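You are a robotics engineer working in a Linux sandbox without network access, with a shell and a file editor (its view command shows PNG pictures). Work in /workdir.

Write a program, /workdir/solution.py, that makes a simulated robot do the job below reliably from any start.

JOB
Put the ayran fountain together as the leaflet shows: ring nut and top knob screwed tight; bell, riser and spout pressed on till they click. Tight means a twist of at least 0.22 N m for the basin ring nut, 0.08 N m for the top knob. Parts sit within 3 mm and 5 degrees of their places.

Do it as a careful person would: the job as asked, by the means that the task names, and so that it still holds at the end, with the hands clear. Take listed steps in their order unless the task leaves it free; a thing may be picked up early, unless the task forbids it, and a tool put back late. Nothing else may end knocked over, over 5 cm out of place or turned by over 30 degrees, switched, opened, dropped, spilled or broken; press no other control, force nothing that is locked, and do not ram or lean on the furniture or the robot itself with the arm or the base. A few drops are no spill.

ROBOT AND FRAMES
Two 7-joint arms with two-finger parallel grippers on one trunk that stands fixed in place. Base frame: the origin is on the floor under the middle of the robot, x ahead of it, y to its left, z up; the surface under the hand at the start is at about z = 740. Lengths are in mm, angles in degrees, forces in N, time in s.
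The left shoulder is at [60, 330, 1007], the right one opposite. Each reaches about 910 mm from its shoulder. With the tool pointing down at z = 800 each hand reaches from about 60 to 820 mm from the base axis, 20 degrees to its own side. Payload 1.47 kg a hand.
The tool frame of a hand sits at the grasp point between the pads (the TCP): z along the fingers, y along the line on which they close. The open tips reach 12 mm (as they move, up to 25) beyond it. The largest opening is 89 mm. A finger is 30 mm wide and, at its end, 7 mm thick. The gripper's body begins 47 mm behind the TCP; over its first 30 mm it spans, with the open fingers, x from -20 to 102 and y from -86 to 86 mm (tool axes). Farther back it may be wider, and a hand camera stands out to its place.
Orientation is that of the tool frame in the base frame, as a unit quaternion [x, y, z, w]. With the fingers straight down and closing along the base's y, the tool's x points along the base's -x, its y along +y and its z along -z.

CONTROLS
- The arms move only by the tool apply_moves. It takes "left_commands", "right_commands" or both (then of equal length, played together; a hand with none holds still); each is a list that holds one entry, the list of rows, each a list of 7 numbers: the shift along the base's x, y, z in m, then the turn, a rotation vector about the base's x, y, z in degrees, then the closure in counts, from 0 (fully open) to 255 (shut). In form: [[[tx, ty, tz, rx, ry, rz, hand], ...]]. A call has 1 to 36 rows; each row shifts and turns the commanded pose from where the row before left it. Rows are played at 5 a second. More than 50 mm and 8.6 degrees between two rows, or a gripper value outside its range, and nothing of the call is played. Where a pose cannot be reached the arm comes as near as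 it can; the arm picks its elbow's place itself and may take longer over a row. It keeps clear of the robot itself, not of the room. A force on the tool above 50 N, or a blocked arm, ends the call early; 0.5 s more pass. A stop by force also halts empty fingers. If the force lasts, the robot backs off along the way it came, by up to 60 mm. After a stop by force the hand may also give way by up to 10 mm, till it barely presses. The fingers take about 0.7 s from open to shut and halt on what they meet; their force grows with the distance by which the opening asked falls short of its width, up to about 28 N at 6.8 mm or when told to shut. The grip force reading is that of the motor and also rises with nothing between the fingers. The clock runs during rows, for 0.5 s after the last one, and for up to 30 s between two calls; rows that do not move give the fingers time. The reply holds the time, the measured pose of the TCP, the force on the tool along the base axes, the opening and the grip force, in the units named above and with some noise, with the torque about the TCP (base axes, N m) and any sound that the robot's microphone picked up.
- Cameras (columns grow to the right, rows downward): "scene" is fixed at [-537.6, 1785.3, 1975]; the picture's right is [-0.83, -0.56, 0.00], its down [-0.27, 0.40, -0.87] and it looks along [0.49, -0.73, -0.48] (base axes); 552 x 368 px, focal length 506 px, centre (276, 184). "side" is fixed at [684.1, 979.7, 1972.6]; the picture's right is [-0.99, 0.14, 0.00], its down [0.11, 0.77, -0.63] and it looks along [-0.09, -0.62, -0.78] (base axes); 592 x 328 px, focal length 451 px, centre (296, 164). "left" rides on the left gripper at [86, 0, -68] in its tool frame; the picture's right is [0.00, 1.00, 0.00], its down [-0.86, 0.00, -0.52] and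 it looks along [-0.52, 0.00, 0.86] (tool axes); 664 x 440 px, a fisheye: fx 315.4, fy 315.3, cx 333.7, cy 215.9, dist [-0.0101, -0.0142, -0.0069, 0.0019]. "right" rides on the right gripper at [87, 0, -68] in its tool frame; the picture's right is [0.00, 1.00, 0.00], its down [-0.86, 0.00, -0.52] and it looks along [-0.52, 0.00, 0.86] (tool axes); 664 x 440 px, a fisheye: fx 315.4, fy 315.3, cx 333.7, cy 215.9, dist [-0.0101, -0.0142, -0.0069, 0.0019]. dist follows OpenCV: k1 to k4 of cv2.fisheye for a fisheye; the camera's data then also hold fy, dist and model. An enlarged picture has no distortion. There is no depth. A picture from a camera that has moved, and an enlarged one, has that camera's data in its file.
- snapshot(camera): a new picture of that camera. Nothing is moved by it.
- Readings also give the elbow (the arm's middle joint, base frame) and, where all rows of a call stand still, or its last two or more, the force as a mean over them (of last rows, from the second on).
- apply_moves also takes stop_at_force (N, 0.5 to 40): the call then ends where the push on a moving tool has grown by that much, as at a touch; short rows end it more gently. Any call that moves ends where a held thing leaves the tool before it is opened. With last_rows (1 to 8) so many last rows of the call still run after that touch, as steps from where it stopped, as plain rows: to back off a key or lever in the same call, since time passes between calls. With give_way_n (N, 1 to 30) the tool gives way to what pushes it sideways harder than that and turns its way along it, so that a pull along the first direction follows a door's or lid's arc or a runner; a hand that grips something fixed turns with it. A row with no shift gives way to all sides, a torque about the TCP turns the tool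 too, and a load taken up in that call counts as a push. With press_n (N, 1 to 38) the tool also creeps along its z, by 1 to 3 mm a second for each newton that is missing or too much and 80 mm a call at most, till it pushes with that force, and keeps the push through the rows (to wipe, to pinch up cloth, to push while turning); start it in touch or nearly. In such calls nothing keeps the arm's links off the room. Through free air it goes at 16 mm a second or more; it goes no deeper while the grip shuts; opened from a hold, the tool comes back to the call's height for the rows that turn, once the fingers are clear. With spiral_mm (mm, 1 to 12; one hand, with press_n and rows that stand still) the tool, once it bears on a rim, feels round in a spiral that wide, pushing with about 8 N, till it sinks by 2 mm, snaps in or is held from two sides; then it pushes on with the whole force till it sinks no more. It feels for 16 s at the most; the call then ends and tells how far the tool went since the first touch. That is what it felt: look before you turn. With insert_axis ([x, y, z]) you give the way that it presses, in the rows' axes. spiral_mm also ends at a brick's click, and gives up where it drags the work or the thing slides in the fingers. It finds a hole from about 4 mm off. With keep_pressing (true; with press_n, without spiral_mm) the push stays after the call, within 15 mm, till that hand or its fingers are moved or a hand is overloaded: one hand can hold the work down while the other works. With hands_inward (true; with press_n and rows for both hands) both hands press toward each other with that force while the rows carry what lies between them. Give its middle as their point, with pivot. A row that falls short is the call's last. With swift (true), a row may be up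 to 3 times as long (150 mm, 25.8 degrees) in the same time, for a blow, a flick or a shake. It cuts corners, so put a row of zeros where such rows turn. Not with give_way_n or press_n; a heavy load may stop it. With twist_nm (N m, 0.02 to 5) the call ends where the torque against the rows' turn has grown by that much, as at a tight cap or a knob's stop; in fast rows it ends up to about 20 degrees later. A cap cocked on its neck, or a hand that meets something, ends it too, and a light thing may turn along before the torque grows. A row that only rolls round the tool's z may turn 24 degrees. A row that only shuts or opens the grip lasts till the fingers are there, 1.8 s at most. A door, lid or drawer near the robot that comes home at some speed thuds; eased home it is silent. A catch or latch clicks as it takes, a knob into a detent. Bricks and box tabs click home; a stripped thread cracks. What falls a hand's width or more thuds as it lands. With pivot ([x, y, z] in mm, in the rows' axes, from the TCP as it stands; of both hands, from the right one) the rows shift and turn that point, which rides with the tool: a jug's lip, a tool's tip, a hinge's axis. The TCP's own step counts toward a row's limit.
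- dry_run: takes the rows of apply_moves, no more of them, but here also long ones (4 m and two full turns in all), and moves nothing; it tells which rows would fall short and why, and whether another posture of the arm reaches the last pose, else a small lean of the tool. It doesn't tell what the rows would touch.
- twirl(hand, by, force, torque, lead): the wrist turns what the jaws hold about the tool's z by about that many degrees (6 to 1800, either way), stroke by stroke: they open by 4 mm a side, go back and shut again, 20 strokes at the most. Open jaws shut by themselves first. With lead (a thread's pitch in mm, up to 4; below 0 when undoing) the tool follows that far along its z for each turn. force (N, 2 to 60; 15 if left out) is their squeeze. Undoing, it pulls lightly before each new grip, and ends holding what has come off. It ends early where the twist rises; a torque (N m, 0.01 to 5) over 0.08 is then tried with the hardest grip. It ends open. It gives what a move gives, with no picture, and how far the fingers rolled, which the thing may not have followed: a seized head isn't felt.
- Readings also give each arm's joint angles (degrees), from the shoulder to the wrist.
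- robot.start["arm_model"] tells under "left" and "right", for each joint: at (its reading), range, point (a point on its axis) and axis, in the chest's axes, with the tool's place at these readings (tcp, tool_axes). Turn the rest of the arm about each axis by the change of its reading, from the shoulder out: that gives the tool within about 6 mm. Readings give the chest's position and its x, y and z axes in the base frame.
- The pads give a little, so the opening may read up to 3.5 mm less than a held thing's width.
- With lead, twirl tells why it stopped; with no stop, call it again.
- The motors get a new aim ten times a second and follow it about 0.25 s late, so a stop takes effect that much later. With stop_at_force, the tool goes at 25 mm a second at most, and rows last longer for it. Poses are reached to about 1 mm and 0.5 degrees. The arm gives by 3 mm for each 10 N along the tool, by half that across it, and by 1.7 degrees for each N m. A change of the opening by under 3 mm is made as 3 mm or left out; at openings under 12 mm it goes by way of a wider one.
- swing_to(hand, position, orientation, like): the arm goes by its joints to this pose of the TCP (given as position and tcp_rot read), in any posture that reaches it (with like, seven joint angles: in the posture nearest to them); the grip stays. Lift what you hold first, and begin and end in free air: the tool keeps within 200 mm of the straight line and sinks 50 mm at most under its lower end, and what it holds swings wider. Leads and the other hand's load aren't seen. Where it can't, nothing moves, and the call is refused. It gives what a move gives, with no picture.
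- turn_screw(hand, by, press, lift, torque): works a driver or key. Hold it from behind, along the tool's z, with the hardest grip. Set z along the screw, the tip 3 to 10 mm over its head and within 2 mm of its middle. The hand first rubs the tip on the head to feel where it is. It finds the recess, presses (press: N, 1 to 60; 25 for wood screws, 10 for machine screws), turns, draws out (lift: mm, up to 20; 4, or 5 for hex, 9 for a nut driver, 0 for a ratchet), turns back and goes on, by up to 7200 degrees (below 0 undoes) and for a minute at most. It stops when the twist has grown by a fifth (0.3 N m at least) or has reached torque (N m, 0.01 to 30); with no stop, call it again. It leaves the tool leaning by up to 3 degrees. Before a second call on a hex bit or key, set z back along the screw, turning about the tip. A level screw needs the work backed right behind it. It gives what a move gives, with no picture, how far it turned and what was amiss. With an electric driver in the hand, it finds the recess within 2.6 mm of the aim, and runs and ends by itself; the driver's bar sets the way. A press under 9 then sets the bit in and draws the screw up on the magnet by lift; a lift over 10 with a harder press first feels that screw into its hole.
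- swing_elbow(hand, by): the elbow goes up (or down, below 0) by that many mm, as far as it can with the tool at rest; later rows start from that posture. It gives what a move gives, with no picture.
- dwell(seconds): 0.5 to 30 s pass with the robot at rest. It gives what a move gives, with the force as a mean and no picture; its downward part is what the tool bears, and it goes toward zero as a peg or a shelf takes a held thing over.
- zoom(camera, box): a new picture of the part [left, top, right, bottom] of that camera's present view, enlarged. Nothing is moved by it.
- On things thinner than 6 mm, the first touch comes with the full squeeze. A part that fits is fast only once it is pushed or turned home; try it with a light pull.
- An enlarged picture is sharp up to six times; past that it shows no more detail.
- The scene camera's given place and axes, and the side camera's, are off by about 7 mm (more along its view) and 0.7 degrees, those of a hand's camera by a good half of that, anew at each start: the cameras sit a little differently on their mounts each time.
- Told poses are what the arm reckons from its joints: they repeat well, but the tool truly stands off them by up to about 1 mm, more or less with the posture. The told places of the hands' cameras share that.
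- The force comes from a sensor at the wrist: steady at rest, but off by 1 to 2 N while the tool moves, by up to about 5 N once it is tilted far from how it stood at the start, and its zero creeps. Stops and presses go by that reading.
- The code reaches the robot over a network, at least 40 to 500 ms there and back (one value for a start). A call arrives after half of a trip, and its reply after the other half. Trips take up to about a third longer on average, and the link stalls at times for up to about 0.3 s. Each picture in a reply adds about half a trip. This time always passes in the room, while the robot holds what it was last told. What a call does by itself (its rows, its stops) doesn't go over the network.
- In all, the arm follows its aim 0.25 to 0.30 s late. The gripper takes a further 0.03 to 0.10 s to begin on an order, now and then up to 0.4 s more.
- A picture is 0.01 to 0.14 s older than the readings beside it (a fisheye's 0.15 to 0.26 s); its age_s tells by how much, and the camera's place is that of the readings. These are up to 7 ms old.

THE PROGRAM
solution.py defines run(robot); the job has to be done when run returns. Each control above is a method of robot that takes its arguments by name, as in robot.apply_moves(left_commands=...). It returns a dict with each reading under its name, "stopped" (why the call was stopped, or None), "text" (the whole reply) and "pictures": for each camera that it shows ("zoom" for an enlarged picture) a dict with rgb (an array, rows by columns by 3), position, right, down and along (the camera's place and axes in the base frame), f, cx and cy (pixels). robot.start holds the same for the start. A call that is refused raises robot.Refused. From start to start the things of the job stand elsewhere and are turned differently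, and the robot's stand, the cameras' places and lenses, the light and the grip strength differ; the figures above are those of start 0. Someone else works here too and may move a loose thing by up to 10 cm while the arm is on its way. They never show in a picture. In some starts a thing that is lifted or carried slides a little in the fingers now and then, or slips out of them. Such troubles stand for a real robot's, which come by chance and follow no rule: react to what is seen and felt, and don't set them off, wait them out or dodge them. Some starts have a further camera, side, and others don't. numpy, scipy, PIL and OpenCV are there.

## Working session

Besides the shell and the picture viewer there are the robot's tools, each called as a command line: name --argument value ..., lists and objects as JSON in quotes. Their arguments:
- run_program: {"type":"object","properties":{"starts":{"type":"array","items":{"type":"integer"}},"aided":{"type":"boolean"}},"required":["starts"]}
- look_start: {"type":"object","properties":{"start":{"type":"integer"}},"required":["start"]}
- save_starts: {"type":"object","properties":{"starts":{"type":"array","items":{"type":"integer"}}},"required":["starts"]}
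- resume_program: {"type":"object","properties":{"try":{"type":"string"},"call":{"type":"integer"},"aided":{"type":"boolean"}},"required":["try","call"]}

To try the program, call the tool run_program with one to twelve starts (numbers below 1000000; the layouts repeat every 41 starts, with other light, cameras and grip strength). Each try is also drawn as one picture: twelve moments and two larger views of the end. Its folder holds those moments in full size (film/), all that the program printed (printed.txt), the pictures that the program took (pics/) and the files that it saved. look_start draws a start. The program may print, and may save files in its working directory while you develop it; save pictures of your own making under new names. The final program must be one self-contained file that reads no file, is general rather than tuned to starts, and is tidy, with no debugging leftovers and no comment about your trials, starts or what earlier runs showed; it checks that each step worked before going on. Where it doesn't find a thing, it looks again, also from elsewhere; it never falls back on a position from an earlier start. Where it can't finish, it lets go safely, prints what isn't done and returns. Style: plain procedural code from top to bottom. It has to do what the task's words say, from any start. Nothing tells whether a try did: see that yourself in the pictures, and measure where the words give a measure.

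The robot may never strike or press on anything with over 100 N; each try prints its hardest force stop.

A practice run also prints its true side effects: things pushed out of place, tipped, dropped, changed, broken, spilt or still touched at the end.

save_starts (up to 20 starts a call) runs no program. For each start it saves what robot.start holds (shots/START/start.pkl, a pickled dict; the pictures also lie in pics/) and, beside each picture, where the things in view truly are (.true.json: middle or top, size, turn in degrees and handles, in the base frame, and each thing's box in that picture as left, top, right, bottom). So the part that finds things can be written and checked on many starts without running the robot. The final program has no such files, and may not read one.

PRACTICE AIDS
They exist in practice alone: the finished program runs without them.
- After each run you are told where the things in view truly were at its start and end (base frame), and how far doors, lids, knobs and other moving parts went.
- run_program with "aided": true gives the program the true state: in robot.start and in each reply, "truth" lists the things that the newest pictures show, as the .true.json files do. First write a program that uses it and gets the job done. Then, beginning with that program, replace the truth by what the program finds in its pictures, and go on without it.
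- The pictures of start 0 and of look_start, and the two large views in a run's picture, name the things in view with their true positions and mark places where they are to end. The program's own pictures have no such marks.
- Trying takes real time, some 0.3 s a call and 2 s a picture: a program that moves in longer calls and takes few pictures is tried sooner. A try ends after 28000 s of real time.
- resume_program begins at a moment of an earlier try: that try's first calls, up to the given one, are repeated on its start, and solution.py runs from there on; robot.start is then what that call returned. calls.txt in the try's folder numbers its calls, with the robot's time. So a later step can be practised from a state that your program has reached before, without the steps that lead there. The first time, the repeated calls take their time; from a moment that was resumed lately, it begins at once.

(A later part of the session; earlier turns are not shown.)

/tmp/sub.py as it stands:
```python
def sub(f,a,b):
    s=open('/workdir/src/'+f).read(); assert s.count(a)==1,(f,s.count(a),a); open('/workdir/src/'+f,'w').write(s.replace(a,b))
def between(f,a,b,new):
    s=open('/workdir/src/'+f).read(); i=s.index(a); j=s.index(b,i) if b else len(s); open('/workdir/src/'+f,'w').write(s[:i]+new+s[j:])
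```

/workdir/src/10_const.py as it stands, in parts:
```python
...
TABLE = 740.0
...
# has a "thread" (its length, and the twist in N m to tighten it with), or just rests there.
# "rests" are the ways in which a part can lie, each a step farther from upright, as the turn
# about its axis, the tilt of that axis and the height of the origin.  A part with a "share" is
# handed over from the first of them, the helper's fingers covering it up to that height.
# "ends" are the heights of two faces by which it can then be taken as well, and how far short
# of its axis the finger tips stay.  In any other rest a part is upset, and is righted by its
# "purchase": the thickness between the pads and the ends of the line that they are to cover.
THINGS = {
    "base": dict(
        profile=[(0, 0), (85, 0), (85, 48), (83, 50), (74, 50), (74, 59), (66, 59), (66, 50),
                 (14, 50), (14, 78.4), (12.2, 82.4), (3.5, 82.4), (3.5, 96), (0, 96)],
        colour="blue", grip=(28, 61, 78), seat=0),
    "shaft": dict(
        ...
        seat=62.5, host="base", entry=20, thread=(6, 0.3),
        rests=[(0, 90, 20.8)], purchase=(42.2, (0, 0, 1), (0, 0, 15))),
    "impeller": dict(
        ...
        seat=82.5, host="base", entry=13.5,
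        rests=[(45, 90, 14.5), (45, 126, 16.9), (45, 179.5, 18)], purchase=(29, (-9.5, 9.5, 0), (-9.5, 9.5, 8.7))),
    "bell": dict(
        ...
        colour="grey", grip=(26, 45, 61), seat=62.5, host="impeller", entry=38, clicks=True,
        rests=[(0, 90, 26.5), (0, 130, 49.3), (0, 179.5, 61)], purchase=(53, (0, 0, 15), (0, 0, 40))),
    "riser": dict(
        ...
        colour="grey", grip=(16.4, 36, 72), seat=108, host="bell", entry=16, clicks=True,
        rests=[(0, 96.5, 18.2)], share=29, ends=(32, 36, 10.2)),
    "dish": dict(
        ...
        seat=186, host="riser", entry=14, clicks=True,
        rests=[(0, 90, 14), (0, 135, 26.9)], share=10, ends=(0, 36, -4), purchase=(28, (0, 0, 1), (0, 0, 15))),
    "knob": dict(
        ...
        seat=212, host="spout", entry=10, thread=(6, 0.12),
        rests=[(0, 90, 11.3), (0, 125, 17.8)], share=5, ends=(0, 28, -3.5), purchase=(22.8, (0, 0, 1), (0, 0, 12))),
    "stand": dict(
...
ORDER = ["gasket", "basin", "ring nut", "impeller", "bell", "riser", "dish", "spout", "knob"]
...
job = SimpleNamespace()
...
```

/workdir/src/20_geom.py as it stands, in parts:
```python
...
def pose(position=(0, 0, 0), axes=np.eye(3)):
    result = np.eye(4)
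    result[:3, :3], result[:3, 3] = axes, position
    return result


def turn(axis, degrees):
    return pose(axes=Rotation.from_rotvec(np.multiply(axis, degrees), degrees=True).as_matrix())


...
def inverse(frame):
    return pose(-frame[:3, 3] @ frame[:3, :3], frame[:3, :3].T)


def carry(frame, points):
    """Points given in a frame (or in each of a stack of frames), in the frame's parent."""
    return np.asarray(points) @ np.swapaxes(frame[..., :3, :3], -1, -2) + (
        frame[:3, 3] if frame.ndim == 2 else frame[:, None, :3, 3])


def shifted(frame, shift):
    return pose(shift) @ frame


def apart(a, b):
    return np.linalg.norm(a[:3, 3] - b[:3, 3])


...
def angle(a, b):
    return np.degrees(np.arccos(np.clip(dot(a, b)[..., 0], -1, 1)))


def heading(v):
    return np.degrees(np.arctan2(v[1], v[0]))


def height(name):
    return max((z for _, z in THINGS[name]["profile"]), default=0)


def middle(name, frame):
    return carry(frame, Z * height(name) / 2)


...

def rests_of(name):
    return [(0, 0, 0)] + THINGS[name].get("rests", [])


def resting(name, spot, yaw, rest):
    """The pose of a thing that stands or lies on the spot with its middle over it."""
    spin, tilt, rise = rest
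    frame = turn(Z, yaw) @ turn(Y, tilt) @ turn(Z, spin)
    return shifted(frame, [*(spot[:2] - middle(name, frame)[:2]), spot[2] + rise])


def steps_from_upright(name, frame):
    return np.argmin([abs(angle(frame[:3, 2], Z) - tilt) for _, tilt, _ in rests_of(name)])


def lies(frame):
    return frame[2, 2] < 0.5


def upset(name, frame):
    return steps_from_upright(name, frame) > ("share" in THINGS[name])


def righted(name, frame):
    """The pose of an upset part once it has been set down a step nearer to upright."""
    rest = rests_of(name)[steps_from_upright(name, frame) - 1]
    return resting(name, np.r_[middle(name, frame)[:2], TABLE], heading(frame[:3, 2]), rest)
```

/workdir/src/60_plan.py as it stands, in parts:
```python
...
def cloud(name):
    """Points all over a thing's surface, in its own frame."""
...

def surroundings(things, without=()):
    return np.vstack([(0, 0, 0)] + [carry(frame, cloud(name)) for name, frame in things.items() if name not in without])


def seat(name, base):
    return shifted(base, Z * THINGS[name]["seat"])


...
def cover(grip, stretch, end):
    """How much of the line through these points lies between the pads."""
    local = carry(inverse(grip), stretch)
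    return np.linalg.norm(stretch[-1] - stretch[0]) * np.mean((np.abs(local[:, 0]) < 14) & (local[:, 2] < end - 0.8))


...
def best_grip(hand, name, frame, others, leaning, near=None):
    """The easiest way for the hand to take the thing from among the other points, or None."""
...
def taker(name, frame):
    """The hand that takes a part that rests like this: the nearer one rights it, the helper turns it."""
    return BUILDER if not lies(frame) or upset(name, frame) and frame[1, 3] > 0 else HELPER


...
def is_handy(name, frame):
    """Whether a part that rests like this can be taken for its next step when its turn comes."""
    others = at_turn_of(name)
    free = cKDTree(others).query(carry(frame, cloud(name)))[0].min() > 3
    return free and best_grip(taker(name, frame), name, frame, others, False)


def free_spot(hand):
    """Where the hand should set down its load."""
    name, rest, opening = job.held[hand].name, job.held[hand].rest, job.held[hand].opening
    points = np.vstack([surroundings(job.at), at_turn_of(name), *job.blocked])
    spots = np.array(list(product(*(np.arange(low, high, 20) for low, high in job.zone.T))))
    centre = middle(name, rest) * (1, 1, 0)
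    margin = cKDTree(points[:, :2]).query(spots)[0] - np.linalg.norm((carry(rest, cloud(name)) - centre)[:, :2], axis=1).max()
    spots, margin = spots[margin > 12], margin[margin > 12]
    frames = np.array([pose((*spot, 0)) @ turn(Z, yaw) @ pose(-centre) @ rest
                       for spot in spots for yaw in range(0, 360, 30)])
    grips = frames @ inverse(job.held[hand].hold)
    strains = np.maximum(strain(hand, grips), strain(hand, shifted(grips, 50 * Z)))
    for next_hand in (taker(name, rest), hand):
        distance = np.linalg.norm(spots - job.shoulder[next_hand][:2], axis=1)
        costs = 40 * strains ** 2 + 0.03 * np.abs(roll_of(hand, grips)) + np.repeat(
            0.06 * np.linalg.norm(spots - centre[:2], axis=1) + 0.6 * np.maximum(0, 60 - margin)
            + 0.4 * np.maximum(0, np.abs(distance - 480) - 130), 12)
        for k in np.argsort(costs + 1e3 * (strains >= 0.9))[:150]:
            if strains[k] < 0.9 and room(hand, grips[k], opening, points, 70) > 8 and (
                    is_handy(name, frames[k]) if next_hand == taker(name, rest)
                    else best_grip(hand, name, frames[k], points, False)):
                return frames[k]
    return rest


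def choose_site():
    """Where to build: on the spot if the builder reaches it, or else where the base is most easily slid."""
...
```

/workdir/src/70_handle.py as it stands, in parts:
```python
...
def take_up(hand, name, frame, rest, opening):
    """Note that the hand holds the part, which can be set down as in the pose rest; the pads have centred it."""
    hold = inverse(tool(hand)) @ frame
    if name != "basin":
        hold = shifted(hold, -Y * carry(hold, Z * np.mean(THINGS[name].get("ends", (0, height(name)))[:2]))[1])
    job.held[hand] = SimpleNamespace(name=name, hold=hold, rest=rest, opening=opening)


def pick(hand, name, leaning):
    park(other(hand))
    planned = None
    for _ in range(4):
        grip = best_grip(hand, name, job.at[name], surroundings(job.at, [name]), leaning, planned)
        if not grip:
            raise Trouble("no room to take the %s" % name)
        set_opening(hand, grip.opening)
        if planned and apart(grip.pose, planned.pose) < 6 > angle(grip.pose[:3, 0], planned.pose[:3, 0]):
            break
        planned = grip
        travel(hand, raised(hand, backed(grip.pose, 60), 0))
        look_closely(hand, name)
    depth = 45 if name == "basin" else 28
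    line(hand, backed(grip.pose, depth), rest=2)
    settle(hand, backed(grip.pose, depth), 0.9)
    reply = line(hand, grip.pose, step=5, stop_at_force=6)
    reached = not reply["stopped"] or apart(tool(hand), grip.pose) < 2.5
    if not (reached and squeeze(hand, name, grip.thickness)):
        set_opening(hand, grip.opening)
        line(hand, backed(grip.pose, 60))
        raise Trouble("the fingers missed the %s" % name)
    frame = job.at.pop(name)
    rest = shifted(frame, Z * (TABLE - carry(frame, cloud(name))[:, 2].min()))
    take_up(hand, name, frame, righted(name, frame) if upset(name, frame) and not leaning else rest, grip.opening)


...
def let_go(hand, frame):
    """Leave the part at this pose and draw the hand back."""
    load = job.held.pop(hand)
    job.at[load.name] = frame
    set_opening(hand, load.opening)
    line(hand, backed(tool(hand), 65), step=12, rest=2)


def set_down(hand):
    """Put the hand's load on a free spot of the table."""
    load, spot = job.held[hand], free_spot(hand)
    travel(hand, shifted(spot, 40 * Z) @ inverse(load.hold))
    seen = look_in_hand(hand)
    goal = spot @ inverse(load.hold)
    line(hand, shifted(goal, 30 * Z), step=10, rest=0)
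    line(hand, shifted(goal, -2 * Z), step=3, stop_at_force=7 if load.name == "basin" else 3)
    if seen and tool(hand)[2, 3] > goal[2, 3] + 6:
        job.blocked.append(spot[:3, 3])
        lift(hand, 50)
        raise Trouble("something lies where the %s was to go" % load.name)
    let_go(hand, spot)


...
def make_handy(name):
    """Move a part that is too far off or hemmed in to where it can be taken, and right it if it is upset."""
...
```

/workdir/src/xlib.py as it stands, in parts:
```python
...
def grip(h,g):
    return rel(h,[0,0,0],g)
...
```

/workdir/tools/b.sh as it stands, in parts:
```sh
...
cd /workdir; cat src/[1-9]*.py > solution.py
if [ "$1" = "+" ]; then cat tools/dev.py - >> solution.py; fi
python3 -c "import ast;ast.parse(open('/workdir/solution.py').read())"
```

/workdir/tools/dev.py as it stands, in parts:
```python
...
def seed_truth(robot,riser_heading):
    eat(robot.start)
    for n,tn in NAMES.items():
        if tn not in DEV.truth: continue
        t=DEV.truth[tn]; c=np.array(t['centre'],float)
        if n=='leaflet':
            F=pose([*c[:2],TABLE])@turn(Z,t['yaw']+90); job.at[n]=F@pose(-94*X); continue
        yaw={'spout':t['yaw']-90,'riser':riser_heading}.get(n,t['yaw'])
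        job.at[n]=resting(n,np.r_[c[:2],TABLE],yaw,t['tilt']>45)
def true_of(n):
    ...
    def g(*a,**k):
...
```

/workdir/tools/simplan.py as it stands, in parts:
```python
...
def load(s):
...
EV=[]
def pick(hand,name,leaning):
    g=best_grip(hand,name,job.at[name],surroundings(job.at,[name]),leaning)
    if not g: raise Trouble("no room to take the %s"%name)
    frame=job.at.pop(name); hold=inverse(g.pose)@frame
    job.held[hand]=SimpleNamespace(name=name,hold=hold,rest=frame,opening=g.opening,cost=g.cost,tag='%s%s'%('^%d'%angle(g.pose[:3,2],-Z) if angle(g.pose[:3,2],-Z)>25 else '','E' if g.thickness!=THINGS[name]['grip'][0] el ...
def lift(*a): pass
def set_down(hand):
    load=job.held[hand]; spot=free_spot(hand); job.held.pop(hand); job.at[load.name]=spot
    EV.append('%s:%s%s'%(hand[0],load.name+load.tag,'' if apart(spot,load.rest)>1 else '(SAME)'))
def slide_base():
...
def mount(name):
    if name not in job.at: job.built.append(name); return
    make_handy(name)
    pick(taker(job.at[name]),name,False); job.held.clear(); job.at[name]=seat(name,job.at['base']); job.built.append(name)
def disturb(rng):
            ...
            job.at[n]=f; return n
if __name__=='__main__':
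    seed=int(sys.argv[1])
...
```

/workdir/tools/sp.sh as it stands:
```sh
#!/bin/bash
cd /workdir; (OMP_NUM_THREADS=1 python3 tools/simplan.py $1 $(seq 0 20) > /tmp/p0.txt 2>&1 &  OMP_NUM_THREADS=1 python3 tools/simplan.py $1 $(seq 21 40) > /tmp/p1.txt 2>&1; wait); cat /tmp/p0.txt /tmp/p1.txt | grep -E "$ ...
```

```bash
cd /workdir; cat src/80_build.py
```

```text
# ------------------------------------------------------------------ building
def look_at_host(name):
    """Measure the part that takes the held one, and with it where the fountain stands."""
    host = THINGS[name]["host"]
    near_top = np.linalg.norm(cloud(host) - Z * height(host), axis=1) < (200 if name in ("gasket", "basin") else 50)
    view = picture_of(BUILDER, carry(job.at[host], cloud(host)[near_top]), 10,
                      [(name, load_pose(BUILDER))] + all_but(host))
    score, found = locate(view, model_of(host), [job.at[host]], np.eye(3), 7, (2, 2, 0.5, 0, 0, 2), 0.7)
    if score < FAIR:
        raise Trouble("the %s is not where it was" % host)
    move_fountain(found[:3, 3])


def look_at_shaft():
    """Measure how the square shaft is turned, and with it the base."""
    base = job.at["base"]
    park(HELPER)
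    travel(BUILDER, rolled(BUILDER, base[:3, 3] + 150 * Z, -Z, 0))
    view = picture_of(BUILDER, carry(base, [82 * Z, 96 * Z]), 12)
    guesses = [base @ turn(Z, yaw) for yaw in range(-45, 45, 5)]
    score, found = locate(view, dict(model_of("shaft"), profile=[]), guesses, np.eye(3), 3, (1, 1, 0.3, 0, 0, 3), 0.3)
    if score < FAIR:
        raise Trouble("the shaft cannot be made out")
    job.at["base"] = pose(base[:3, 3], found[:3, :3])


def seating_turn(name):
    """The turn about the fountain's axis at which the arm can best set the part in its place."""
    hold, points = job.held[BUILDER].hold, surroundings(job.at, job.built)
    options = []
    for yaw in range(0, 360, 90 if name == "impeller" else 15):
        low = seat(name, job.at["base"]) @ turn(Z, yaw) @ inverse(hold)
        high = shifted(low, Z * (THINGS[name]["entry"] + 30))
        cost = (25 * max(strain(BUILDER, low), strain(BUILDER, high)) ** 2 + 0.03 * abs(roll_of(BUILDER, low))
                + 3 * max(0, 20 - room(BUILDER, low, width(BUILDER), points)))
        options.append((-cost, turn(Z, yaw)))
    return best_of(options)[1]


def line_up(name):
    """Bring the held part over its place till it nearly meets the fountain; returns that place."""
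    spin, entry = seating_turn(name), THINGS[name]["entry"]
    aside = {"basin": 140, "dish": 50}.get(name, 25)
    hover = shifted(seat(name, job.at["base"]) @ spin, Z * (entry + 38)) @ inverse(job.held[BUILDER].hold)
    travel(BUILDER, raised(BUILDER, shifted(hover, -aside * hover[:3, 0]), 0))
    if not look_in_hand(BUILDER):
        raise Trouble("the %s does not sit in the fingers as it should" % name)
    look_at_host(name)
    place = seat(name, job.at["base"]) @ spin
    goal = place @ inverse(job.held[BUILDER].hold)
    line(BUILDER, shifted(goal, Z * (entry + 25)), step=12)
    line(BUILDER, shifted(goal, Z * (entry + 4)), step=5, rest=2, stop_at_force=5)
    settle(BUILDER, shifted(goal, Z * (entry + 4)))
    check_load(BUILDER)
    return place


def above(place):
    """How far the held part is above its place."""
    return load_pose(BUILDER)[2, 3] - place[2, 3]


def lower(name, place):
    """Lower the held part till it just bears; tells whether it went on that far."""
    bearing = THINGS[name].get("thread", (1.7 * ("clicks" in THINGS[name]),))[0]
    depth = max(0, above(place) - bearing + 0.7)
    count = int(depth / 1.5) + 1
    play(BUILDER, [[0, 0, -depth / count / 1000, 0, 0, 0]] * count, 2, stop_at_force=9 if name == "basin" else 5)
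    return above(place) < bearing + 2


def relax():
    """Bring the commanded pose, which a push has led deeper, back to the tool."""
    swing(BUILDER, tool(BUILDER), joints(BUILDER))


def press(push, **options):
    play(BUILDER, [], 8, press_n=push, insert_axis=[0, 0, -1], **options)
    relax()


def set_on(name):
    """Set the held part on the fountain, feeling for the way in where it catches; returns its place."""
    for feeling in [dict(give_way_n=1.5), dict(spiral_mm=3)] * 2:
        place = line_up(name)
        if lower(name, place):
            return place
        press(8, **feeling)
        if lower(name, place):
            return place
        lift(BUILDER, THINGS[name]["entry"] + 20 - above(place))
    raise Trouble("the %s does not go on" % name)


def snap_back():
    """Try a column that may be loose with a light pull; if it comes along, push it straight home."""
    start, idle = tool(BUILDER), force(BUILDER)
    line(BUILDER, shifted(start, 7 * Z), step=1, rest=2, stop_at_force=6.5)
    job.loose = int(tool(BUILDER)[2, 3] > start[2, 3] + 1)
    for _ in range(45):
        push = force(BUILDER) - idle
        if not job.loose or push[2] > 33:
            break
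        sideways = 0.7 * ((start - tool(BUILDER))[:3, 3] + push / SWAY)[:2]
        play(BUILDER, [[*sideways / 1000, -0.0015, *0.5 * turn_between(tool(BUILDER), start)]], 3)
    relax()


def grip_stud(place):
    """The spout would slide through the pads, so the fingers go up to its stud and press on its top."""
    set_opening(BUILDER, THINGS["spout"]["grip"][0] + 10)
    goal = aimed(carry(place, Z * (29.5 + tip(6))), -Z, tool(BUILDER)[:3, 0])
    line(BUILDER, goal, step=8, rest=2)
    settle(BUILDER, goal)
    set_opening(BUILDER, 0)


def press_home():
    """Press harder and harder till the part clicks; tells whether the whole column is then fast."""
    job.loose += 1
    for push in (20, 26, 33):
        if job.loose:
            press(push, give_way_n=1.5)
    for _ in range(2):
        if job.loose:
            snap_back()
    return not job.loose


def screw_nut(place):
    """Screw the ring nut tight; fingers in which it has slid first take a new grip round the thread."""
    thickness, low, _ = THINGS["ring nut"]["grip"]
    length, twist = THINGS["ring nut"]["thread"]
    grip = aimed(carry(place, Z * (length + low + 2.2 + tip(thickness))), -Z, tool(BUILDER)[:3, 0])
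    if apart(tool(BUILDER), grip) > 1.5 or angle(tool(BUILDER)[:3, 2], -Z) > 1.5:
        set_opening(BUILDER, thickness + 8)
        line(BUILDER, grip, step=3, rest=2)
        settle(BUILDER, grip)
    for _ in range(6):
        if "torque asked for" in call("twirl", hand=BUILDER, by=1800, force=20, torque=twist, lead=1)["text"]:
            return True
    return False


def roll_wrist(position, roll, swivel=0):
    """Turn the builder's last joint alone; rows would stir the whole arm, and a jolt springs the bell off."""
    like = np.add([*joints(BUILDER)[:6], roll], (0, 0, swivel, 0, 0, 0, 0))
    swing(BUILDER, aimed(position, -Z, (tool(BUILDER) @ turn(Z, joints(BUILDER)[6] - roll))[:3, 0]), like)


def side_push():
    """The level force on the builder's tool, reckoned from the torque at its wrist, which reads far steadier."""
    return force(BUILDER) * (1, 1, 0) + np.cross(Z, job.reading[BUILDER + "_ft_torque"]) / 0.142


def felt_axis(position, idle):
    """The position, moved toward where the pads feel the knob."""
    closing = tool(BUILDER)[:3, 1]
    push = (side_push() - idle) @ closing
    offset = (tool(BUILDER)[:3, 3] - position) @ closing + push / 5
    return position + 0.7 * offset * closing * (abs(push) > 0.3 and not job.loose)


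def touch_knob(position, roll):
    """Shut the fingers lightly on the knob, anew if they push it aside; returns its axis and the idle side push."""
    thickness = THINGS["knob"]["grip"][0]
    for attempt in range(8):
        if width(BUILDER) < thickness + 4:
            set_opening(BUILDER, thickness + 9)
        roll_wrist(position, roll, 8 * (-1) ** attempt * (attempt > 0))
        if attempt < 6 and abs(carry(inverse(tool(BUILDER)), position)[1]) > 0.35 + 0.05 * attempt:
            continue
        idle = side_push()
        set_opening(BUILDER, thickness - 1)
        position = felt_axis(position, idle)
        if np.linalg.norm(side_push() - idle) < 1.2:
            break
    return position, idle


def screw_knob(place):
    """Run the knob down its thread with a light grip, which lets it centre itself, then twist it tight."""
    thickness = THINGS["knob"]["grip"][0]
    position = carry(place, Z * (6.5 + tip(thickness)))
    position = touch_knob(position, 60)[0]
    for count, strokes in enumerate((8, 2, 3, 3, 3)):
        for _ in range(strokes):
            position, idle = touch_knob(position, 150)
            if count > 1:
                set_opening(BUILDER, 0)
            for roll in (60, -40, -150):
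                roll_wrist(position, roll)
                position = felt_axis(position, idle)
        for _ in range(6):
            position = touch_knob(position, 0)[0]
            set_opening(BUILDER, 0)
            if job.loose:
                snap_back()
                continue
            twisted = play(BUILDER, [[0, 0, 0, 0, 0, -4]] * 8, twist_nm=THINGS["knob"]["thread"][1])
            if not job.loose:
                break
        if not job.loose and "torque grew" in twisted["text"]:
            return True
    return False


def fasten(name, place):
    """Screw or press the part home if it needs that; tells whether it is fast."""
    if name == "ring nut":
        return screw_nut(place)
    if name == "knob":
        return screw_knob(place) and not job.loose
    if name == "spout":
        grip_stud(place)
    return "clicks" not in THINGS[name] or press_home()


def check_seat(name, place):
    """Look at the part that was just let go; it has to sit level and all the way down."""
    view = picture_of(BUILDER, carry(place, cloud(name)), 10, all_but(name))
    guesses = [shifted(place, z * Z) for z in np.arange(-1, THINGS[name]["entry"] + 5)]
    score, found = locate(view, model_of(name), guesses, np.eye(3), 0, (0.3, 0.3, 2, 1.5, 1.5, 3), 0.25)
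    if score < FAIR:
        del job.at[name]
        raise Trouble("the %s is not on the fountain" % name)
    if apart(found, place) > 2.8 or angle(found[:3, 2], Z) > 4.5:
        job.at[name] = pose(found[:3, 3], place[:3, :3])
        raise Trouble("the %s does not sit in its place" % name)


def mount(name):
    if name not in job.at:
        raise Trouble("the %s is nowhere to be seen" % name)
    if name == "impeller" and not is_on(name):
        look_at_shaft()
    if is_on(name) and "thread" in THINGS[name]:
        pick(BUILDER, name, False)
        place = seat(name, job.at["base"])
    else:
        fetch(name)
        place = set_on(name)
    try:
        fast = fasten(name, place)
    finally:
        let_go(BUILDER, place)
    check_seat(name, place)
    if not fast:
        raise Trouble("the %s is not fast" % name)
    job.built.append(name)


def lay_out():
    """Bring the base and the parts to where the builder can work with them."""
    job.site = choose_site()
    for name in ORDER:
        if name in job.at and name not in job.built:
            make_handy(name)
    if apart(job.site, job.at["base"]) > 1:
        slide_base()


def free_hands():
    """Put down whatever is held and take both hands, open, out of the way."""
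    for hand in (BUILDER, HELPER):
        if hand in job.held:
            set_down(hand)
        park(hand)
        set_opening(hand, OPEN)


def build():
    free_hands()
    survey()
    lay_out()
    for name in ORDER[len(job.built) - 1:]:
        mount(name)


def persist(work, tries):
    """Do the work, beginning anew from how things then stand whenever a step goes wrong."""
    for _ in range(tries):
        try:
            return work()
        except (Trouble, job.robot.Refused) as trouble:
            print("Starting over:", trouble)


def run(robot):
    begin(robot)
    for hand in (BUILDER, HELPER):
        if calibrate(hand) < SURE:
            swing_over(hand, 580, 330)
            calibrate(hand)
    persist(build, 10)
    persist(free_hands, 4)
    missing = [name for name in ORDER if name not in job.built]
    print("Not mounted: " + ", ".join(missing) if missing else "The fountain is put together.")
```

```bash
cd /workdir; sed -n 110,230p src/40_vision.py; cat src/50_camera.py; cat src/30_motion.py
```

```text
    return ((pixels > 4) & (pixels < np.array(view["rgb"].shape[1::-1]) - 5)).all(-1)


def edge_field(view, blur):
    """Per pixel, how clearly an edge runs there (0 to 1) times the phasor of twice its direction."""
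    blur = round(max(1.0, blur), 1)
    if blur not in view["fields"]:
        image = cv2.GaussianBlur(view["rgb"].astype(np.float32), (0, 0), blur)
        gx, gy = (cv2.Sobel(image, cv2.CV_32F, *order, scale=blur / 8) for order in ((1, 0), (0, 1)))
        field = (gx * gx - gy * gy).sum(2) + 2j * (gx * gy).sum(2)
        field /= np.abs(field) + 4 + 3 * np.median(np.abs(field))
        field[[0, -1]] = field[:, [0, -1]] = 0
        view["fields"][blur] = field.astype(np.complex64)
    return view["fields"][blur]


def match(view, points, tangents, shifts, blur):
    """For each shift of the outline, how well the picture's edges run along it (up to 1)."""
    field = edge_field(view, blur)
    normal = normals(view, points, tangents)
    phasor = ((normal[:, 0] - 1j * normal[:, 1]) ** 2).astype(np.complex64)
    local = ((points - view["eye"]) @ view["axes"]).astype(np.float32)
    local = local + (shifts @ view["axes"]).astype(np.float32)[:, None]
    scale = view["f"] / np.maximum(local[..., 2], 1)
    column, row = (np.clip(local[..., k] * scale + view["centre"][k] + 0.5, 0, field.shape[1 - k] - 1).astype(int)
                   for k in (0, 1))
    return (field[row, column] @ phasor).real / len(points)


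def grid(first, second, reach, cell):
    """Shifts along two directions, out to the reach."""
    ticks = np.arange(-round(reach / cell), round(reach / cell) + 1) * cell
    a, b = (v.ravel() for v in np.meshgrid(ticks, ticks))
    return (np.outer(a, first) + np.outer(b, second))[np.hypot(a, b) <= reach + cell / 2]


def scale_at(view, point):
    """Pixels a millimetre."""
    return view["f"] / max((point - view["eye"]) @ view["axes"][:, 2], 1)


def search(view, model, guesses, shifts, cell):
    """Each guess at its best shift, as (score, pose), the best first."""
    blur = 0.6 * cell * scale_at(view, carry(guesses[0], model["pivot"]))
    results = []
    for guess in guesses:
        points, tangents = outline(view, model, guess)
        if len(points) > 20:
            some = slice(None, None, len(points) // 130 + 1)
            scores = match(view, points[some], tangents[some], shifts, blur)
            results.append((scores.max(), shifted(guess, shifts[scores.argmax()])))
    return sorted(results, key=lambda result: -result[0])


def nearest_edges(view, pixels, normal, reach):
    """How far along each normal the most telling edge lies, in pixels, and how strong it is."""
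    steps = np.arange(-reach - 1, reach + 1.01, 0.5)
    line = (pixels[:, None] + normal[:, None] * steps[:, None]).astype(np.float32)
    colours = cv2.remap(view["smooth"], line[..., 0], line[..., 1], cv2.INTER_LINEAR,
                        borderMode=cv2.BORDER_REPLICATE)
    slope, steps = np.linalg.norm(colours[:, 4:] - colours[:, :-4], axis=2) / 2, steps[3:-3]
    before, here, after = slope[:, :-2], slope[:, 1:-1], slope[:, 2:]
    peaks = here * (here >= before) * (here >= after)
    k = np.arange(len(pixels)), (peaks / (peaks + 10) * np.exp(-0.5 * (steps / (0.6 * reach)) ** 2)).argmax(1)
    fine = 0.5 * (before[k] - after[k]) / np.minimum(before[k] - 2 * here[k] + after[k], -1e-6)
    return steps[k[1]] + 0.5 * np.clip(fine, -0.5, 0.5), peaks[k]


def refine(view, model, frame, axes, spread, slack):
    """Pull the model onto the picture's edges; returns (score, pose).

    spread is how far the pose may well be off along (mm) and about (degrees) the three
    axes, and slack how far from the model (mm) an edge is looked for at first.
    """
    spread = np.r_[spread[:3], np.radians(spread[3:])] + 1e-6
    scale = scale_at(view, carry(frame, model["pivot"]))
    moved = np.zeros(6)
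    for reach in np.geomspace(max(3.0, slack * scale), 3.0, 7):
        points, tangents = outline(view, model, frame)
        seen = in_picture(view, project(view, points))
        if seen.sum() < 20:
            return 0.0, frame
        points, tangents, pivot = points[seen], tangents[seen], carry(frame, model["pivot"])
        pixels, normal = project(view, points), normals(view, points, tangents)
        offset, strength = nearest_edges(view, pixels, normal, reach)
        weight = 0.5 * strength / (strength + 5) / (1 + (offset / (0.4 * reach)) ** 2) ** 2
        motions = [*axes.T, *(np.cross(axis, points - pivot) for axis in axes.T)]
        slopes = np.hstack([dot(project(view, points + 1e-3 * m) - pixels, normal) * 1e3 for m in motions])
        step = np.linalg.solve(slopes.T @ (slopes * weight[:, None]) + np.diag(spread ** -2),
                               slopes.T @ (weight * offset) - moved / spread ** 2)
        moved += step
        frame = pose(pivot + axes @ step[:3]) @ turn(axes @ step[3:], np.degrees(1)) @ pose(-pivot) @ frame
    points, tangents = outline(view, model, frame)
    seen = in_picture(view, project(view, points))
    if seen.sum() < 20:
        return 0.0, frame
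    score = match(view, points[seen], tangents[seen], np.zeros((1, 3)), 0.15 * scale)[0]
    return score * min(1.0, 2 * seen.mean()), frame


def locate(view, model, guesses, axes, reach, spread, cell=1.0):
    """Search round the guesses in the plane of the first two axes, then refine; returns (score, pose)."""
    first, second = axes.T[:2]
    spins = [turn(Z, degrees) for degrees in model.get("spins", [0])]
    fits = []
    for _, rough in search(view, model, guesses, grid(first, second, reach, cell), cell)[:3]:
        nearby = grid(first, second, 4 * cell, cell / 2)
        for _, fine in search(view, model, [rough @ spin for spin in spins], nearby, cell / 2)[:1]:
            score, fit = refine(view, model, fine, axes, spread, cell)
            fits.append((score, aimed(fit[:3, 3], fit[:3, 2], rough[:3, 0]) if "lobes" in model else fit))
    return best_of(fits)


def best_of(fits):
    return max(fits, key=lambda fit: fit[0], default=(0.0, None))
# ---------------------------------------------------------- the hand cameras
def told_camera(picture):
    axes = np.c_[picture["right"], picture["down"], picture["along"]]
    return pose(picture["position"], Rotation.from_matrix(axes).as_matrix())


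def picture_of(hand, points, margin, screens=()):
    """An enlarged picture that covers the points (base frame) and a margin round them, ready for fitting."""
    lens = job.lens[hand]
    local = carry(inverse(tool(hand) @ job.camera[hand]), points)
    off_axis = np.hypot(local[:, :1], local[:, 1:2]) + 1e-9
    pixels = (lens["cx"], lens["cy"]) + lens["f"] * np.arctan2(off_axis, local[:, 2:]) * local[:, :2] / off_axis
    size = lens["rgb"].shape[1::-1]
    border = lens["f"] * margin / np.linalg.norm(local, axis=1, keepdims=True)
    low = np.clip((pixels - border).min(0), 0, np.subtract(size, 40))
    high = np.clip((pixels + border).max(0), low + 40, size)
    picture = call("zoom", camera=hand, box=[int(v) for v in (*low, *high)])["pictures"]["zoom"]
    camera = tool(hand) @ job.camera[hand]
    rgb = np.ascontiguousarray(picture["rgb"], np.uint8)
    hands = [(tool(h), hand_boxes(width(h))[:-1 if h == hand else None]) for h in (BUILDER, HELPER)]
    return dict(rgb=rgb, smooth=cv2.GaussianBlur(rgb.astype(np.float32), (0, 0), 1.2), fields={},
                eye=camera[:3, 3], axes=camera[:3, :3], f=picture["f"], hands=hands,
                centre=np.array([picture["cx"], picture["cy"]]) - 0.5, screens=list(screens))


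def calibrate(hand):
    """Measure how the camera sits on the hand, from the outline of the open fingers."""
    edges = [(np.multiply(a, (1, side, 1)), np.multiply(b, (1, side, 1)), 0)
             for a, b in FINGER_EDGES for side in (-1, 1)]
    fingers = dict(profile=[], rods=edges, solid=None, pivot=np.zeros(3))
    job.camera[hand] = job.told_mount[hand]
    view = picture_of(hand, carry(tool(hand), [(20, y, z) for y, z in ((-75, -30), (75, -30), (0, 15), (0, -55))]), 0)
    view["hands"] = []
    guesses = [shifted(tool(hand), depth * view["axes"][:, 2]) for depth in np.arange(-20, 20.1, 1.25)]
    score, seen = locate(view, fingers, guesses, view["axes"], 9, (3, 3, 3, 0.7, 0.7, 0.7), 0.7)
    job.camera[hand] = inverse(seen) @ tool(hand) @ job.told_mount[hand]
    return score


def begin(robot):
    job.robot, job.reading = robot, robot.start
    job.models, job.lens, job.told_mount, job.camera, job.shoulder = {}, {}, {}, {}, {}
    job.clouds, job.at, job.held, job.built = {}, {}, {}, ["base"]
    job.closure, job.zone, job.blocked, job.loose = {BUILDER: 0, HELPER: 0}, None, [], 0
    for hand in (BUILDER, HELPER):
        job.shoulder[hand] = np.add(robot.start["chest position"], robot.start["arm_model"][hand]["point"][0])
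        job.lens[hand] = robot.start["pictures"][hand]
        job.camera[hand] = job.told_mount[hand] = inverse(tool(hand)) @ told_camera(job.lens[hand])


# ------------------------------------------------------------------ the arms
def call(control, **arguments):
    reply = getattr(job.robot, control)(**arguments)
    if "left_position" in reply:
        job.reading = reply
    heard = reply["text"].partition("heard:")[2].partition("\n")[0]
    job.loose = max(0, job.loose + heard.count("pop") - heard.count("snap"))
    return reply


def tool(hand):
    return pose(job.reading[hand + "_position"], Rotation.from_quat(job.reading[hand + "_tcp_rot"]).as_matrix())


def force(hand):
    return np.array(job.reading[hand + "_wrist_force"])


def joints(hand):
    return job.reading[hand + "_joint angles"]


def width(hand):
    return job.reading[hand + "_gripper_width"]


def tip(opening):
    """How far the finger tips reach beyond the TCP."""
    return np.sqrt(50 ** 2 - (opening / 2 - 11) ** 2) - 25


def hand_boxes(opening):
    """The hand as boxes (low corner, high corner) in its tool frame."""
    inner, end = opening / 2, tip(opening)
    knuckle = 53 + 0.37 * opening
    finger = [((-15, inner, end - 42), (15, inner + 7.5, end)), ((-8, inner, end - 45), (8, inner + 14, end - 11)),
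              ((-14, inner, end - 62), (14, inner + 22, end - 39)), ((-8, inner, end - 95), (8, knuckle, end - 56))]
    mirrored = [((a[0], -b[1], a[2]), (b[0], -a[1], b[2])) for a, b in finger]
    body = [((-24, -51, -90), (24, 51, -47)), ((-38, -51, -185), (38, 51, -90)), ((-48, -51, -260), (48, 51, -185)),
            ((-56, -20, -120), (-30, 20, -83)), ((40, -14, -100), (106, 14, -66))]
    return np.array(finger + mirrored + body, float)


def posture(hand, positions, along):
    """The elbow-up arm that has its TCP at these positions and its tool along these directions.

    Returns the wrist, its distance from the shoulder, the forearm's direction, and the
    direction across the tool from which the last joint counts its roll.
    """
    flange = positions - 247 * along - job.shoulder[hand]
    forearm = unit(flange * (1, 1, 0))
    for _ in range(4):
        outward = unit(forearm - along * dot(forearm, along))
        wrist = flange - 76 * outward
        stretch = np.linalg.norm(wrist, axis=-1, keepdims=True)
        dip = np.arccos(np.clip((stretch ** 2 + 351.2 ** 2 - 297.7 ** 2) / (2 * stretch * 351.2), -1, 1)) + 0.222
        line = wrist / stretch
        forearm = line * np.cos(dip) - unit(Z - line * line[..., 2:]) * np.sin(dip)
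    return wrist + job.shoulder[hand], stretch[..., 0], forearm, outward


def roll_of(hand, frames):
    outward = posture(hand, frames[..., :3, 3], frames[..., :3, 2])[3]
    return np.degrees(np.arctan2(dot(outward, frames[..., :3, 1]), dot(outward, frames[..., :3, 0])))[..., 0]


def strain(hand, frames):
    """How near the poses bring the arm to its limits; it cannot be relied on from 1 up."""
    _, stretch, forearm, _ = posture(hand, frames[..., :3, 3], frames[..., :3, 2])
    bend = angle(forearm, frames[..., :3, 2])
    nearness = [(stretch - 590) / 50, (260 - stretch) / 50, (40 - bend) / 20, (bend - 105) / 20,
                (np.abs(roll_of(hand, frames)) - 105) / 40]
    return np.clip(np.max(nearness, axis=0), 0, None)


def rolled(hand, position, along, roll):
    """The tool pose with the last joint at about this roll; at 0 the camera is on the far side."""
    return aimed(position, along, posture(hand, position, along)[3]) @ turn(Z, -roll)


def glide(hand, start, goal, first_roll):
    """Poses along a straight line, turning the way that the last joint allows."""
    last_roll = roll_of(hand, goal)
    span = max(np.linalg.norm(goal[:3, 3] - start[:3, 3]) / 28,
               (abs(last_roll - first_roll) + angle(start[:3, 2], goal[:3, 2])) / 5)
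    parts = np.linspace(0, 1, int(span) + 3)[1:]
    parts = 0.5 * parts + 0.25 * (1 - np.cos(np.pi * parts))
    blends = [start + t * (goal - start) for t in parts]
    return [rolled(hand, blend[:3, 3], unit(blend[:3, 2]), first_roll + t * (last_roll - first_roll))
            for t, blend in zip(parts, blends)]


def present_roll(hand):
    joint = joints(hand)[6] * SIDE[hand]
    roll = roll_of(hand, tool(hand))
    return roll + 360 * round((joint - roll) / 360)


def elbow_up_joints(hand, frame):
    """Roughly the joint angles that hold the tool at this pose with the elbow on top."""
    wrist, _, forearm, _ = posture(hand, frame[:3, 3], frame[:3, 2])
    ahead = unit((wrist - job.shoulder[hand]) * (1, 1, 0))
    aside, elbow = np.cross(Z, ahead), wrist - 351.2 * forearm - job.shoulder[hand]
    lean = heading((elbow[2], elbow @ ahead)) - 5
    twist = heading((frame[:3, 2] @ np.cross(aside, forearm), frame[:3, 2] @ aside))
    return (-SIDE[hand] * heading(ahead), lean, 0, angle(unit(elbow), forearm), -SIDE[hand] * twist,
            angle(forearm, frame[:3, 2]), SIDE[hand] * roll_of(hand, frame))


def rows_through(hand, frames, longest=40):
    rows = []
    for a, b in zip([tool(hand), *frames], frames):
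        shift, rotation = b[:3, 3] - a[:3, 3], turn_between(a, b)
        count = int(max(np.linalg.norm(shift) / longest, np.linalg.norm(rotation) / 8.4)) + 1
        rows += [[*(shift / 1000 / count), *(rotation / count)]] * count
    return rows


def play(hand, rows, rest=0, **options):
    """Play rows of shift and turn, then rest for some rows; returns the last reply."""
    rows = [[*map(float, row), job.closure[hand]] for row in rows + [[0] * 6] * rest]
    for first in range(0, len(rows), 36):
        reply = call("apply_moves", **{hand + "_commands": [rows[first:first + 36]]}, **options)
        if reply["stopped"]:
            break
    return reply


def line(hand, goal, step=20, rest=1, **options):
    return play(hand, rows_through(hand, [goal], step), rest, **options)


def settle(hand, goal, tolerance=0.45):
    """Work the last bit of error out of the tool's pose; the joints stick a little."""
    for _ in range(5):
        error = np.r_[goal[:3, 3] - tool(hand)[:3, 3], turn_between(tool(hand), goal)]
        if np.linalg.norm(error * (1, 1, 0.5, 0.6, 0.6, 0.2)) < tolerance:
            return
        play(hand, [list(0.7 * error * (1e-3, 1e-3, 1e-3, 1, 1, 1))], 2)


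def swing(hand, goal, like):
    """Go to the goal by the joints, in the posture nearest to these angles."""
    call("swing_to", hand=hand, position=goal[:3, 3].tolist(), like=[float(joint) for joint in like],
         orientation=Rotation.from_matrix(goal[:3, :3]).as_quat().tolist())


def set_opening(hand, opening):
    job.closure[hand] = int(np.clip(round((OPEN - opening) / 0.349), 0, 255))
    play(hand, [], 1)
    return width(hand)
```

```bash
cd /workdir; python3 - <<'E'
import re
p='tools/simplan.py'; s=open(p).read()
s=s.replace("resting(n,np.r_[c[:2],TABLE],yaw,t['tilt']>45)","resting(n,np.r_[c[:2],TABLE],yaw,rests_of(n)[int(t['tilt']>45)])")
s=s.replace("pick(taker(job.at[name]),name,False)","pick(taker(name,job.at[name]),name,False)")
s=s.replace("frame=job.at.pop(name); hold=inverse(g.pose)@frame\n","frame=job.at.pop(name); hold=inverse(g.pose)@frame\n    if upset(name,frame) and not leaning: frame=righted(name,frame)\n")
open(p,'w').write(s)
p='tools/dev.py'; s=open(p).read()
s=s.replace("resting(n,np.r_[c[:2],TABLE],yaw,t['tilt']>45)","resting(n,np.r_[c[:2],TABLE],yaw,rests_of(n)[int(t['tilt']>45)])")
open(p,'w').write(s)
E
cat > tools/simupset.py <<'E'
import sys
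sys.argv=sys.argv[:1]+sys.argv[1:]
src_=open('/workdir/tools/simplan.py').read().split("if __name__")[0]
exec(src_)
N=int(sys.argv[1]); names=sys.argv[2:]
for name in names:
    name=name.replace('_',' ')
    for k,rest in enumerate(rests_of(name)):
        if k<=("share" in THINGS[name]): continue
        ok=0; out=[]
        for trial in range(N):
            rng=np.random.default_rng(trial); s=int(rng.integers(41)); load(s)
            job.site=choose_site(); job.at['base']=job.site
            for n in ORDER[:ORDER.index(name)]:
                job.at[n]=seat(n,job.site); job.built.append(n)
            job.at.pop(name,None)
            pts=cKDTree(surroundings(job.at)[:,:2])
            for _ in range(1000):
                spot=np.array([rng.uniform(330,700),rng.uniform(-300,450),TABLE])
                f=resting(name,spot,rng.uniform(0,360),rest)
                if pts.query(carry(f,cloud(name))[:,:2])[0].min()>25: break
            job.at[name]=f; EV.clear(); t=time.process_time()
            try:
                make_handy(name); pick(taker(name,job.at[name]),name,False); res='ok'; ok+=1
            except Trouble as e: res='FAIL '+str(e)
            except RecursionError: res='RECURSION'
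            job.held.clear()
            out.append('   %d s%d %s yaw %.0f %s %s %.0fs'%(trial,s,spot[:2].round(),heading(f[:3,2]),res,' '.join(EV[:8]),time.process_time()-t))
        print(name,rest,'%d/%d'%(ok,N)); print('\n'.join(o for o in out if 'ok' not in o or N<5 or 'SAME' in o or o.count(':')>3),flush=True)
E
(OMP_NUM_THREADS=1 timeout 500 python3 tools/simupset.py 4 ring_nut impeller bell > /tmp/u0.txt 2>&1 & OMP_NUM_THREADS=1 timeout 500 python3 tools/simupset.py 4 spout knob > /tmp/u1.txt 2>&1; wait); cat /tmp/u0.txt /tmp/u1.txt
```

```text
ring nut (0, 90, 20.8) 4/4
   0 s34 [631. 385.] yaw -142 ok l:ring nut^40E 0s
   1 s19 [481. 112.] yaw 10 ok l:ring nutE l:ring nut^45E 4s
   2 s34 [552. 246.] yaw 68 ok l:ring nut^34E 0s
   3 s33 [418. 301.] yaw -150 ok l:ring nut^35E 0s
impeller (45, 90, 14.5) 1/4
   0 s34 [631. 385.] yaw -142 ok l:impellerE l:impeller^54E(SAME) 1s
   1 s19 [481. 112.] yaw 10 FAIL no room to take the impeller l:impellerE(SAME) l:impellerE(SAME) 13s
   2 s34 [440. 311.] yaw 33 FAIL no room to take the impeller l:impellerE(SAME) l:impellerE(SAME) 11s
   3 s33 [418. 301.] yaw -150 FAIL no room to take the impeller l:impellerE(SAME) l:impellerE(SAME) 10s
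impeller (45, 126, 16.9) 3/4
   0 s34 [631. 385.] yaw -142 ok l:impellerE l:impeller^54E(SAME) 1s
   1 s19 [380.   2.] yaw 73 ok r:impellerE r:impeller^54E 2s
   2 s34 [440. 311.] yaw 33 ok l:impellerE l:impeller^54E(SAME) 1s
   3 s33 [418. 301.] yaw -150 FAIL no room to take the impeller l:impellerE(SAME) l:impellerE(SAME) l:impellerE(SAME) 16s
impeller (45, 179.5, 18) 4/4
   0 s34 [631. 385.] yaw -142 ok l:impellerE l:impellerE(SAME) l:impeller^54E(SAME) 1s
   1 s19 [380.   2.] yaw 73 ok l:impellerE r:impellerE(SAME) r:impellerE r:impeller^54E 6s
   2 s34 [440. 311.] yaw 33 ok l:impellerE l:impellerE l:impeller^54E(SAME) 2s
   3 s33 [418. 301.] yaw -150 ok l:impellerE l:impellerE l:impeller^54E(SAME) 2s
bell (0, 90, 26.5) 4/4
   0 s34 [631. 385.] yaw -142 ok l:bell^50E 0s
   1 s19 [445.  17.] yaw -62 ok l:bell^35E 1s
   2 s34 [440. 311.] yaw 33 ok l:bell^34E 0s
   3 s33 [418. 301.] yaw -150 ok l:bell^40E 0s
bell (0, 130, 49.3) 4/4
   0 s34 [631. 385.] yaw -142 ok l:bellE l:bell^34E 1s
   1 s19 [445.  17.] yaw -62 ok l:bellE r:bell^34E 1s
   2 s34 [440. 311.] yaw 33 ok l:bellE l:bell^34E 1s
   3 s33 [418. 301.] yaw -150 ok l:bellE l:bell^45E 1s
bell (0, 179.5, 61) 4/4
   0 s34 [631. 385.] yaw -142 ok l:bellE l:bellE l:bell^34E(SAME) 1s
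   1 s19 [445.  17.] yaw -62 ok l:bellE r:bellE r:bell^45E 1s
   2 s34 [440. 311.] yaw 33 ok l:bellE l:bellE(SAME) l:bell^34E(SAME) 1s
   3 s33 [418. 301.] yaw -150 ok l:bellE l:bellE l:bell^45E 1s
spout (0, 135, 26.9) 4/4
   0 s34 [ 430. -269.] yaw 6 ok r:spout 0s
   1 s19 [445.  17.] yaw -62 ok l:spout 0s
   2 s34 [440. 311.] yaw 33 ok l:spout 0s
   3 s33 [418. 301.] yaw -150 ok l:spout 0s
knob (0, 125, 17.8) 4/4
   0 s34 [ 430. -269.] yaw 6 ok r:knob 0s
   1 s19 [445.  17.] yaw -62 ok l:knob 0s
   2 s34 [440. 311.] yaw 33 ok l:knob 0s
   3 s33 [418. 301.] yaw -150 ok l:knob 0s
```

```bash
cd /workdir; python3 - <<'E'
exec(open('/tmp/sub.py').read())
sub('10_const.py','''# "rests" are the ways in which a part can lie, each a step farther from upright, as the turn
# about its axis, the tilt of that axis and the height of the origin.  A part with a "share" is
# handed over from the first of them, the helper's fingers covering it up to that height.
# "ends" are the heights of two faces by which it can then be taken as well, and how far short
# of its axis the finger tips stay.  In any other rest a part is upset, and is righted by its
# "purchase": the thickness between the pads and the ends of the line that they are to cover.
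''','''# "rests" are the ways in which a part can lie: the turn about its axis, the tilt of that axis,
# the height of the origin, and the tilt at which to let it go again.  Where the two tilts differ
# the part is upset, and is righted by its "purchase": the thickness between the pads and the
# ends of the line that they are to cover.  Otherwise it is handed over as it lies, the helper's
# fingers covering it up to the height "share"; "ends" are the heights of two faces by which it
# can be moved as well, and how far short of its axis the finger tips then stay.
''')
sub('10_const.py','rests=[(0, 90, 20.8)]','rests=[(0, 90, 20.8, 20)]')
sub('10_const.py','''        rests=[(45, 90, 14.5), (45, 126, 16.9), (45, 179.5, 18)], purchase=(29, (-9.5, 9.5, 0), (-9.5, 9.5, 8.7))),''',
'''        rests=[(45, 90, 14.5, 25), (45, 126, 16.9, 38), (45, 179.5, 18, 126)],
        purchase=(29, (-9.5, 9.5, 0), (-9.5, 9.5, 8.7))),''')
sub('10_const.py','rests=[(0, 90, 26.5), (0, 130, 49.3), (0, 179.5, 61)], purchase=(53, (0, 0, 15), (0, 0, 40))),','''rests=[(0, 90, 26.5, 10), (0, 130, 49.3, 90), (0, 179.5, 61, 100)],
        purchase=(53, (0, 0, 15), (0, 0, 40))),''')
sub('10_const.py','rests=[(0, 96.5, 18.2)]','rests=[(0, 96.5, 18.2, 96.5)]')
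sub('10_const.py','rests=[(0, 90, 14), (0, 135, 26.9)], share=10, ends=(0, 36, -4), purchase=(28, (0, 0, 1), (0, 0, 15))),','''rests=[(0, 90, 14, 90), (0, 135, 26.9, 90)], share=10, ends=(0, 36, -4),
        purchase=(28, (0, 0, 1), (0, 0, 15))),''')
sub('10_const.py','rests=[(0, 90, 11.3), (0, 125, 17.8)], share=5, ends=(0, 28, -3.5), purchase=(22.8, (0, 0, 1), (0, 0, 12))),','''rests=[(0, 90, 11.3, 90), (0, 125, 17.8, 90)], share=5, ends=(0, 28, -3.5),
        purchase=(22.8, (0, 0, 1), (0, 0, 12))),''')
between('20_geom.py','def rests_of(name):','def lies(frame):','''def rests_of(name):
    return [(0, 0, 0, 0)] + THINGS[name].get("rests", [])


def nearest_rest(name, frame):
    return min(rests_of(name), key=lambda rest: abs(angle(frame[:3, 2], Z) - rest[1]))


def resting(name, spot, yaw, rest):
    """The pose of a thing that stands or lies on the spot with its middle over it."""
    spin, tilt, rise = rest[:3]
    frame = turn(Z, yaw) @ turn(Y, tilt) @ turn(Z, spin)
    return shifted(frame, [*(spot[:2] - middle(name, frame)[:2]), spot[2] + rise])


''')
s=open('src/20_geom.py').read()
i=s.index('def upset(name, frame):')
s=s[:i]+'''def upset(name, frame):
    _, tilt, _, release = nearest_rest(name, frame)
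    return tilt != release


'''
open('src/20_geom.py','w').write(s)
sub('60_plan.py','''def surroundings(''','''def grounded(name, frame):
    return shifted(frame, Z * (TABLE - carry(frame, cloud(name))[:, 2].min()))


def tipped(name, frame, tilt):
    """The pose of a part that has been tipped to this tilt about its lowest point."""
    points = carry(frame, cloud(name))
    foot = pose(points[points[:, 2].argmin()]) @ turn(Z, heading(frame[:3, 2]))
    return grounded(name, foot @ turn(Y, tilt - angle(frame[:3, 2], Z)) @ inverse(foot) @ frame)


def righted(name, frame):
    """The pose in which an upset part is let go, so that it settles nearer to upright."""
    return tipped(name, frame, nearest_rest(name, frame)[3])


def settled(name, frame):
    """Where a part that is let go at this pose comes to rest."""
    return tipped(name, frame, nearest_rest(name, frame)[1])


def surroundings(''')
E
cat /tmp/sub.py; grep -n "def lies" -B6 -A12 src/20_geom.py
```

```text
def sub(f,a,b):
    s=open('/workdir/src/'+f).read(); assert s.count(a)==1,(f,s.count(a),a); open('/workdir/src/'+f,'w').write(s.replace(a,b))
def between(f,a,b,new):
    s=open('/workdir/src/'+f).read(); i=s.index(a); j=s.index(b,i) if b else len(s); open('/workdir/src/'+f,'w').write(s[:i]+new+s[j:])
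81-    """The pose of a thing that stands or lies on the spot with its middle over it."""
82-    spin, tilt, rise = rest[:3]
83-    frame = turn(Z, yaw) @ turn(Y, tilt) @ turn(Z, spin)
84-    return shifted(frame, [*(spot[:2] - middle(name, frame)[:2]), spot[2] + rise])
85-
86-
87:def lies(frame):
88-    return frame[2, 2] < 0.5
89-
90-
91-def upset(name, frame):
92-    _, tilt, _, release = nearest_rest(name, frame)
93-    return tilt != release
94-
95-
```

```bash
cd /workdir; python3 - <<'E'
exec(open('/tmp/sub.py').read())
sub('70_handle.py','''    rest = shifted(frame, Z * (TABLE - carry(frame, cloud(name))[:, 2].min()))
    take_up(hand, name, frame, righted(name, frame) if upset(name, frame) and not leaning else rest, grip.opening)
''','''    take_up(hand, name, frame, grounded(name, frame) if leaning else righted(name, frame), grip.opening)
''')
sub('70_handle.py','''    let_go(hand, spot)
''','''    let_go(hand, settled(load.name, spot))
''')
sub('60_plan.py','''    for next_hand in (taker(name, rest), hand):
''','''    fall = inverse(rest) @ settled(name, rest)
    first = taker(name, rest @ fall)
    for next_hand in (first, hand):
''')
sub('60_plan.py','''                    is_handy(name, frames[k]) if next_hand == taker(name, rest)
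                    else best_grip(hand, name, frames[k], points, False)):
''','''                    is_handy(name, frames[k] @ fall) if next_hand == first
                    else best_grip(hand, name, frames[k] @ fall, points, False)):
''')
p='tools/simplan.py'; s=open(p).read()
s=s.replace("if upset(name,frame) and not leaning: frame=righted(name,frame)","if not leaning: frame=righted(name,frame)")
s=s.replace("job.at[load.name]=spot","job.at[load.name]=settled(load.name,spot)")
s=s.replace("'' if apart(spot,load.rest)>1 else '(SAME)'","'' if spot is not load.rest else '(SAME)'")
open(p,'w').write(s)
E
(OMP_NUM_THREADS=1 timeout 550 python3 tools/simupset.py 20 impeller ring_nut > /tmp/u0.txt 2>&1 & OMP_NUM_THREADS=1 timeout 550 python3 tools/simupset.py 20 spout knob bell > /tmp/u1.txt 2>&1; wait); cat /tmp/u0.txt /tmp/u1.txt
```

```text
impeller (45, 90, 14.5, 25) 20/20

impeller (45, 126, 16.9, 38) 20/20

impeller (45, 179.5, 18, 126) 20/20

ring nut (0, 90, 20.8, 20) 20/20

spout (0, 135, 26.9, 90) 20/20

knob (0, 125, 17.8, 90) 20/20

bell (0, 90, 26.5, 10) 20/20

bell (0, 130, 49.3, 90) 20/20

bell (0, 179.5, 61, 100) 20/20
```

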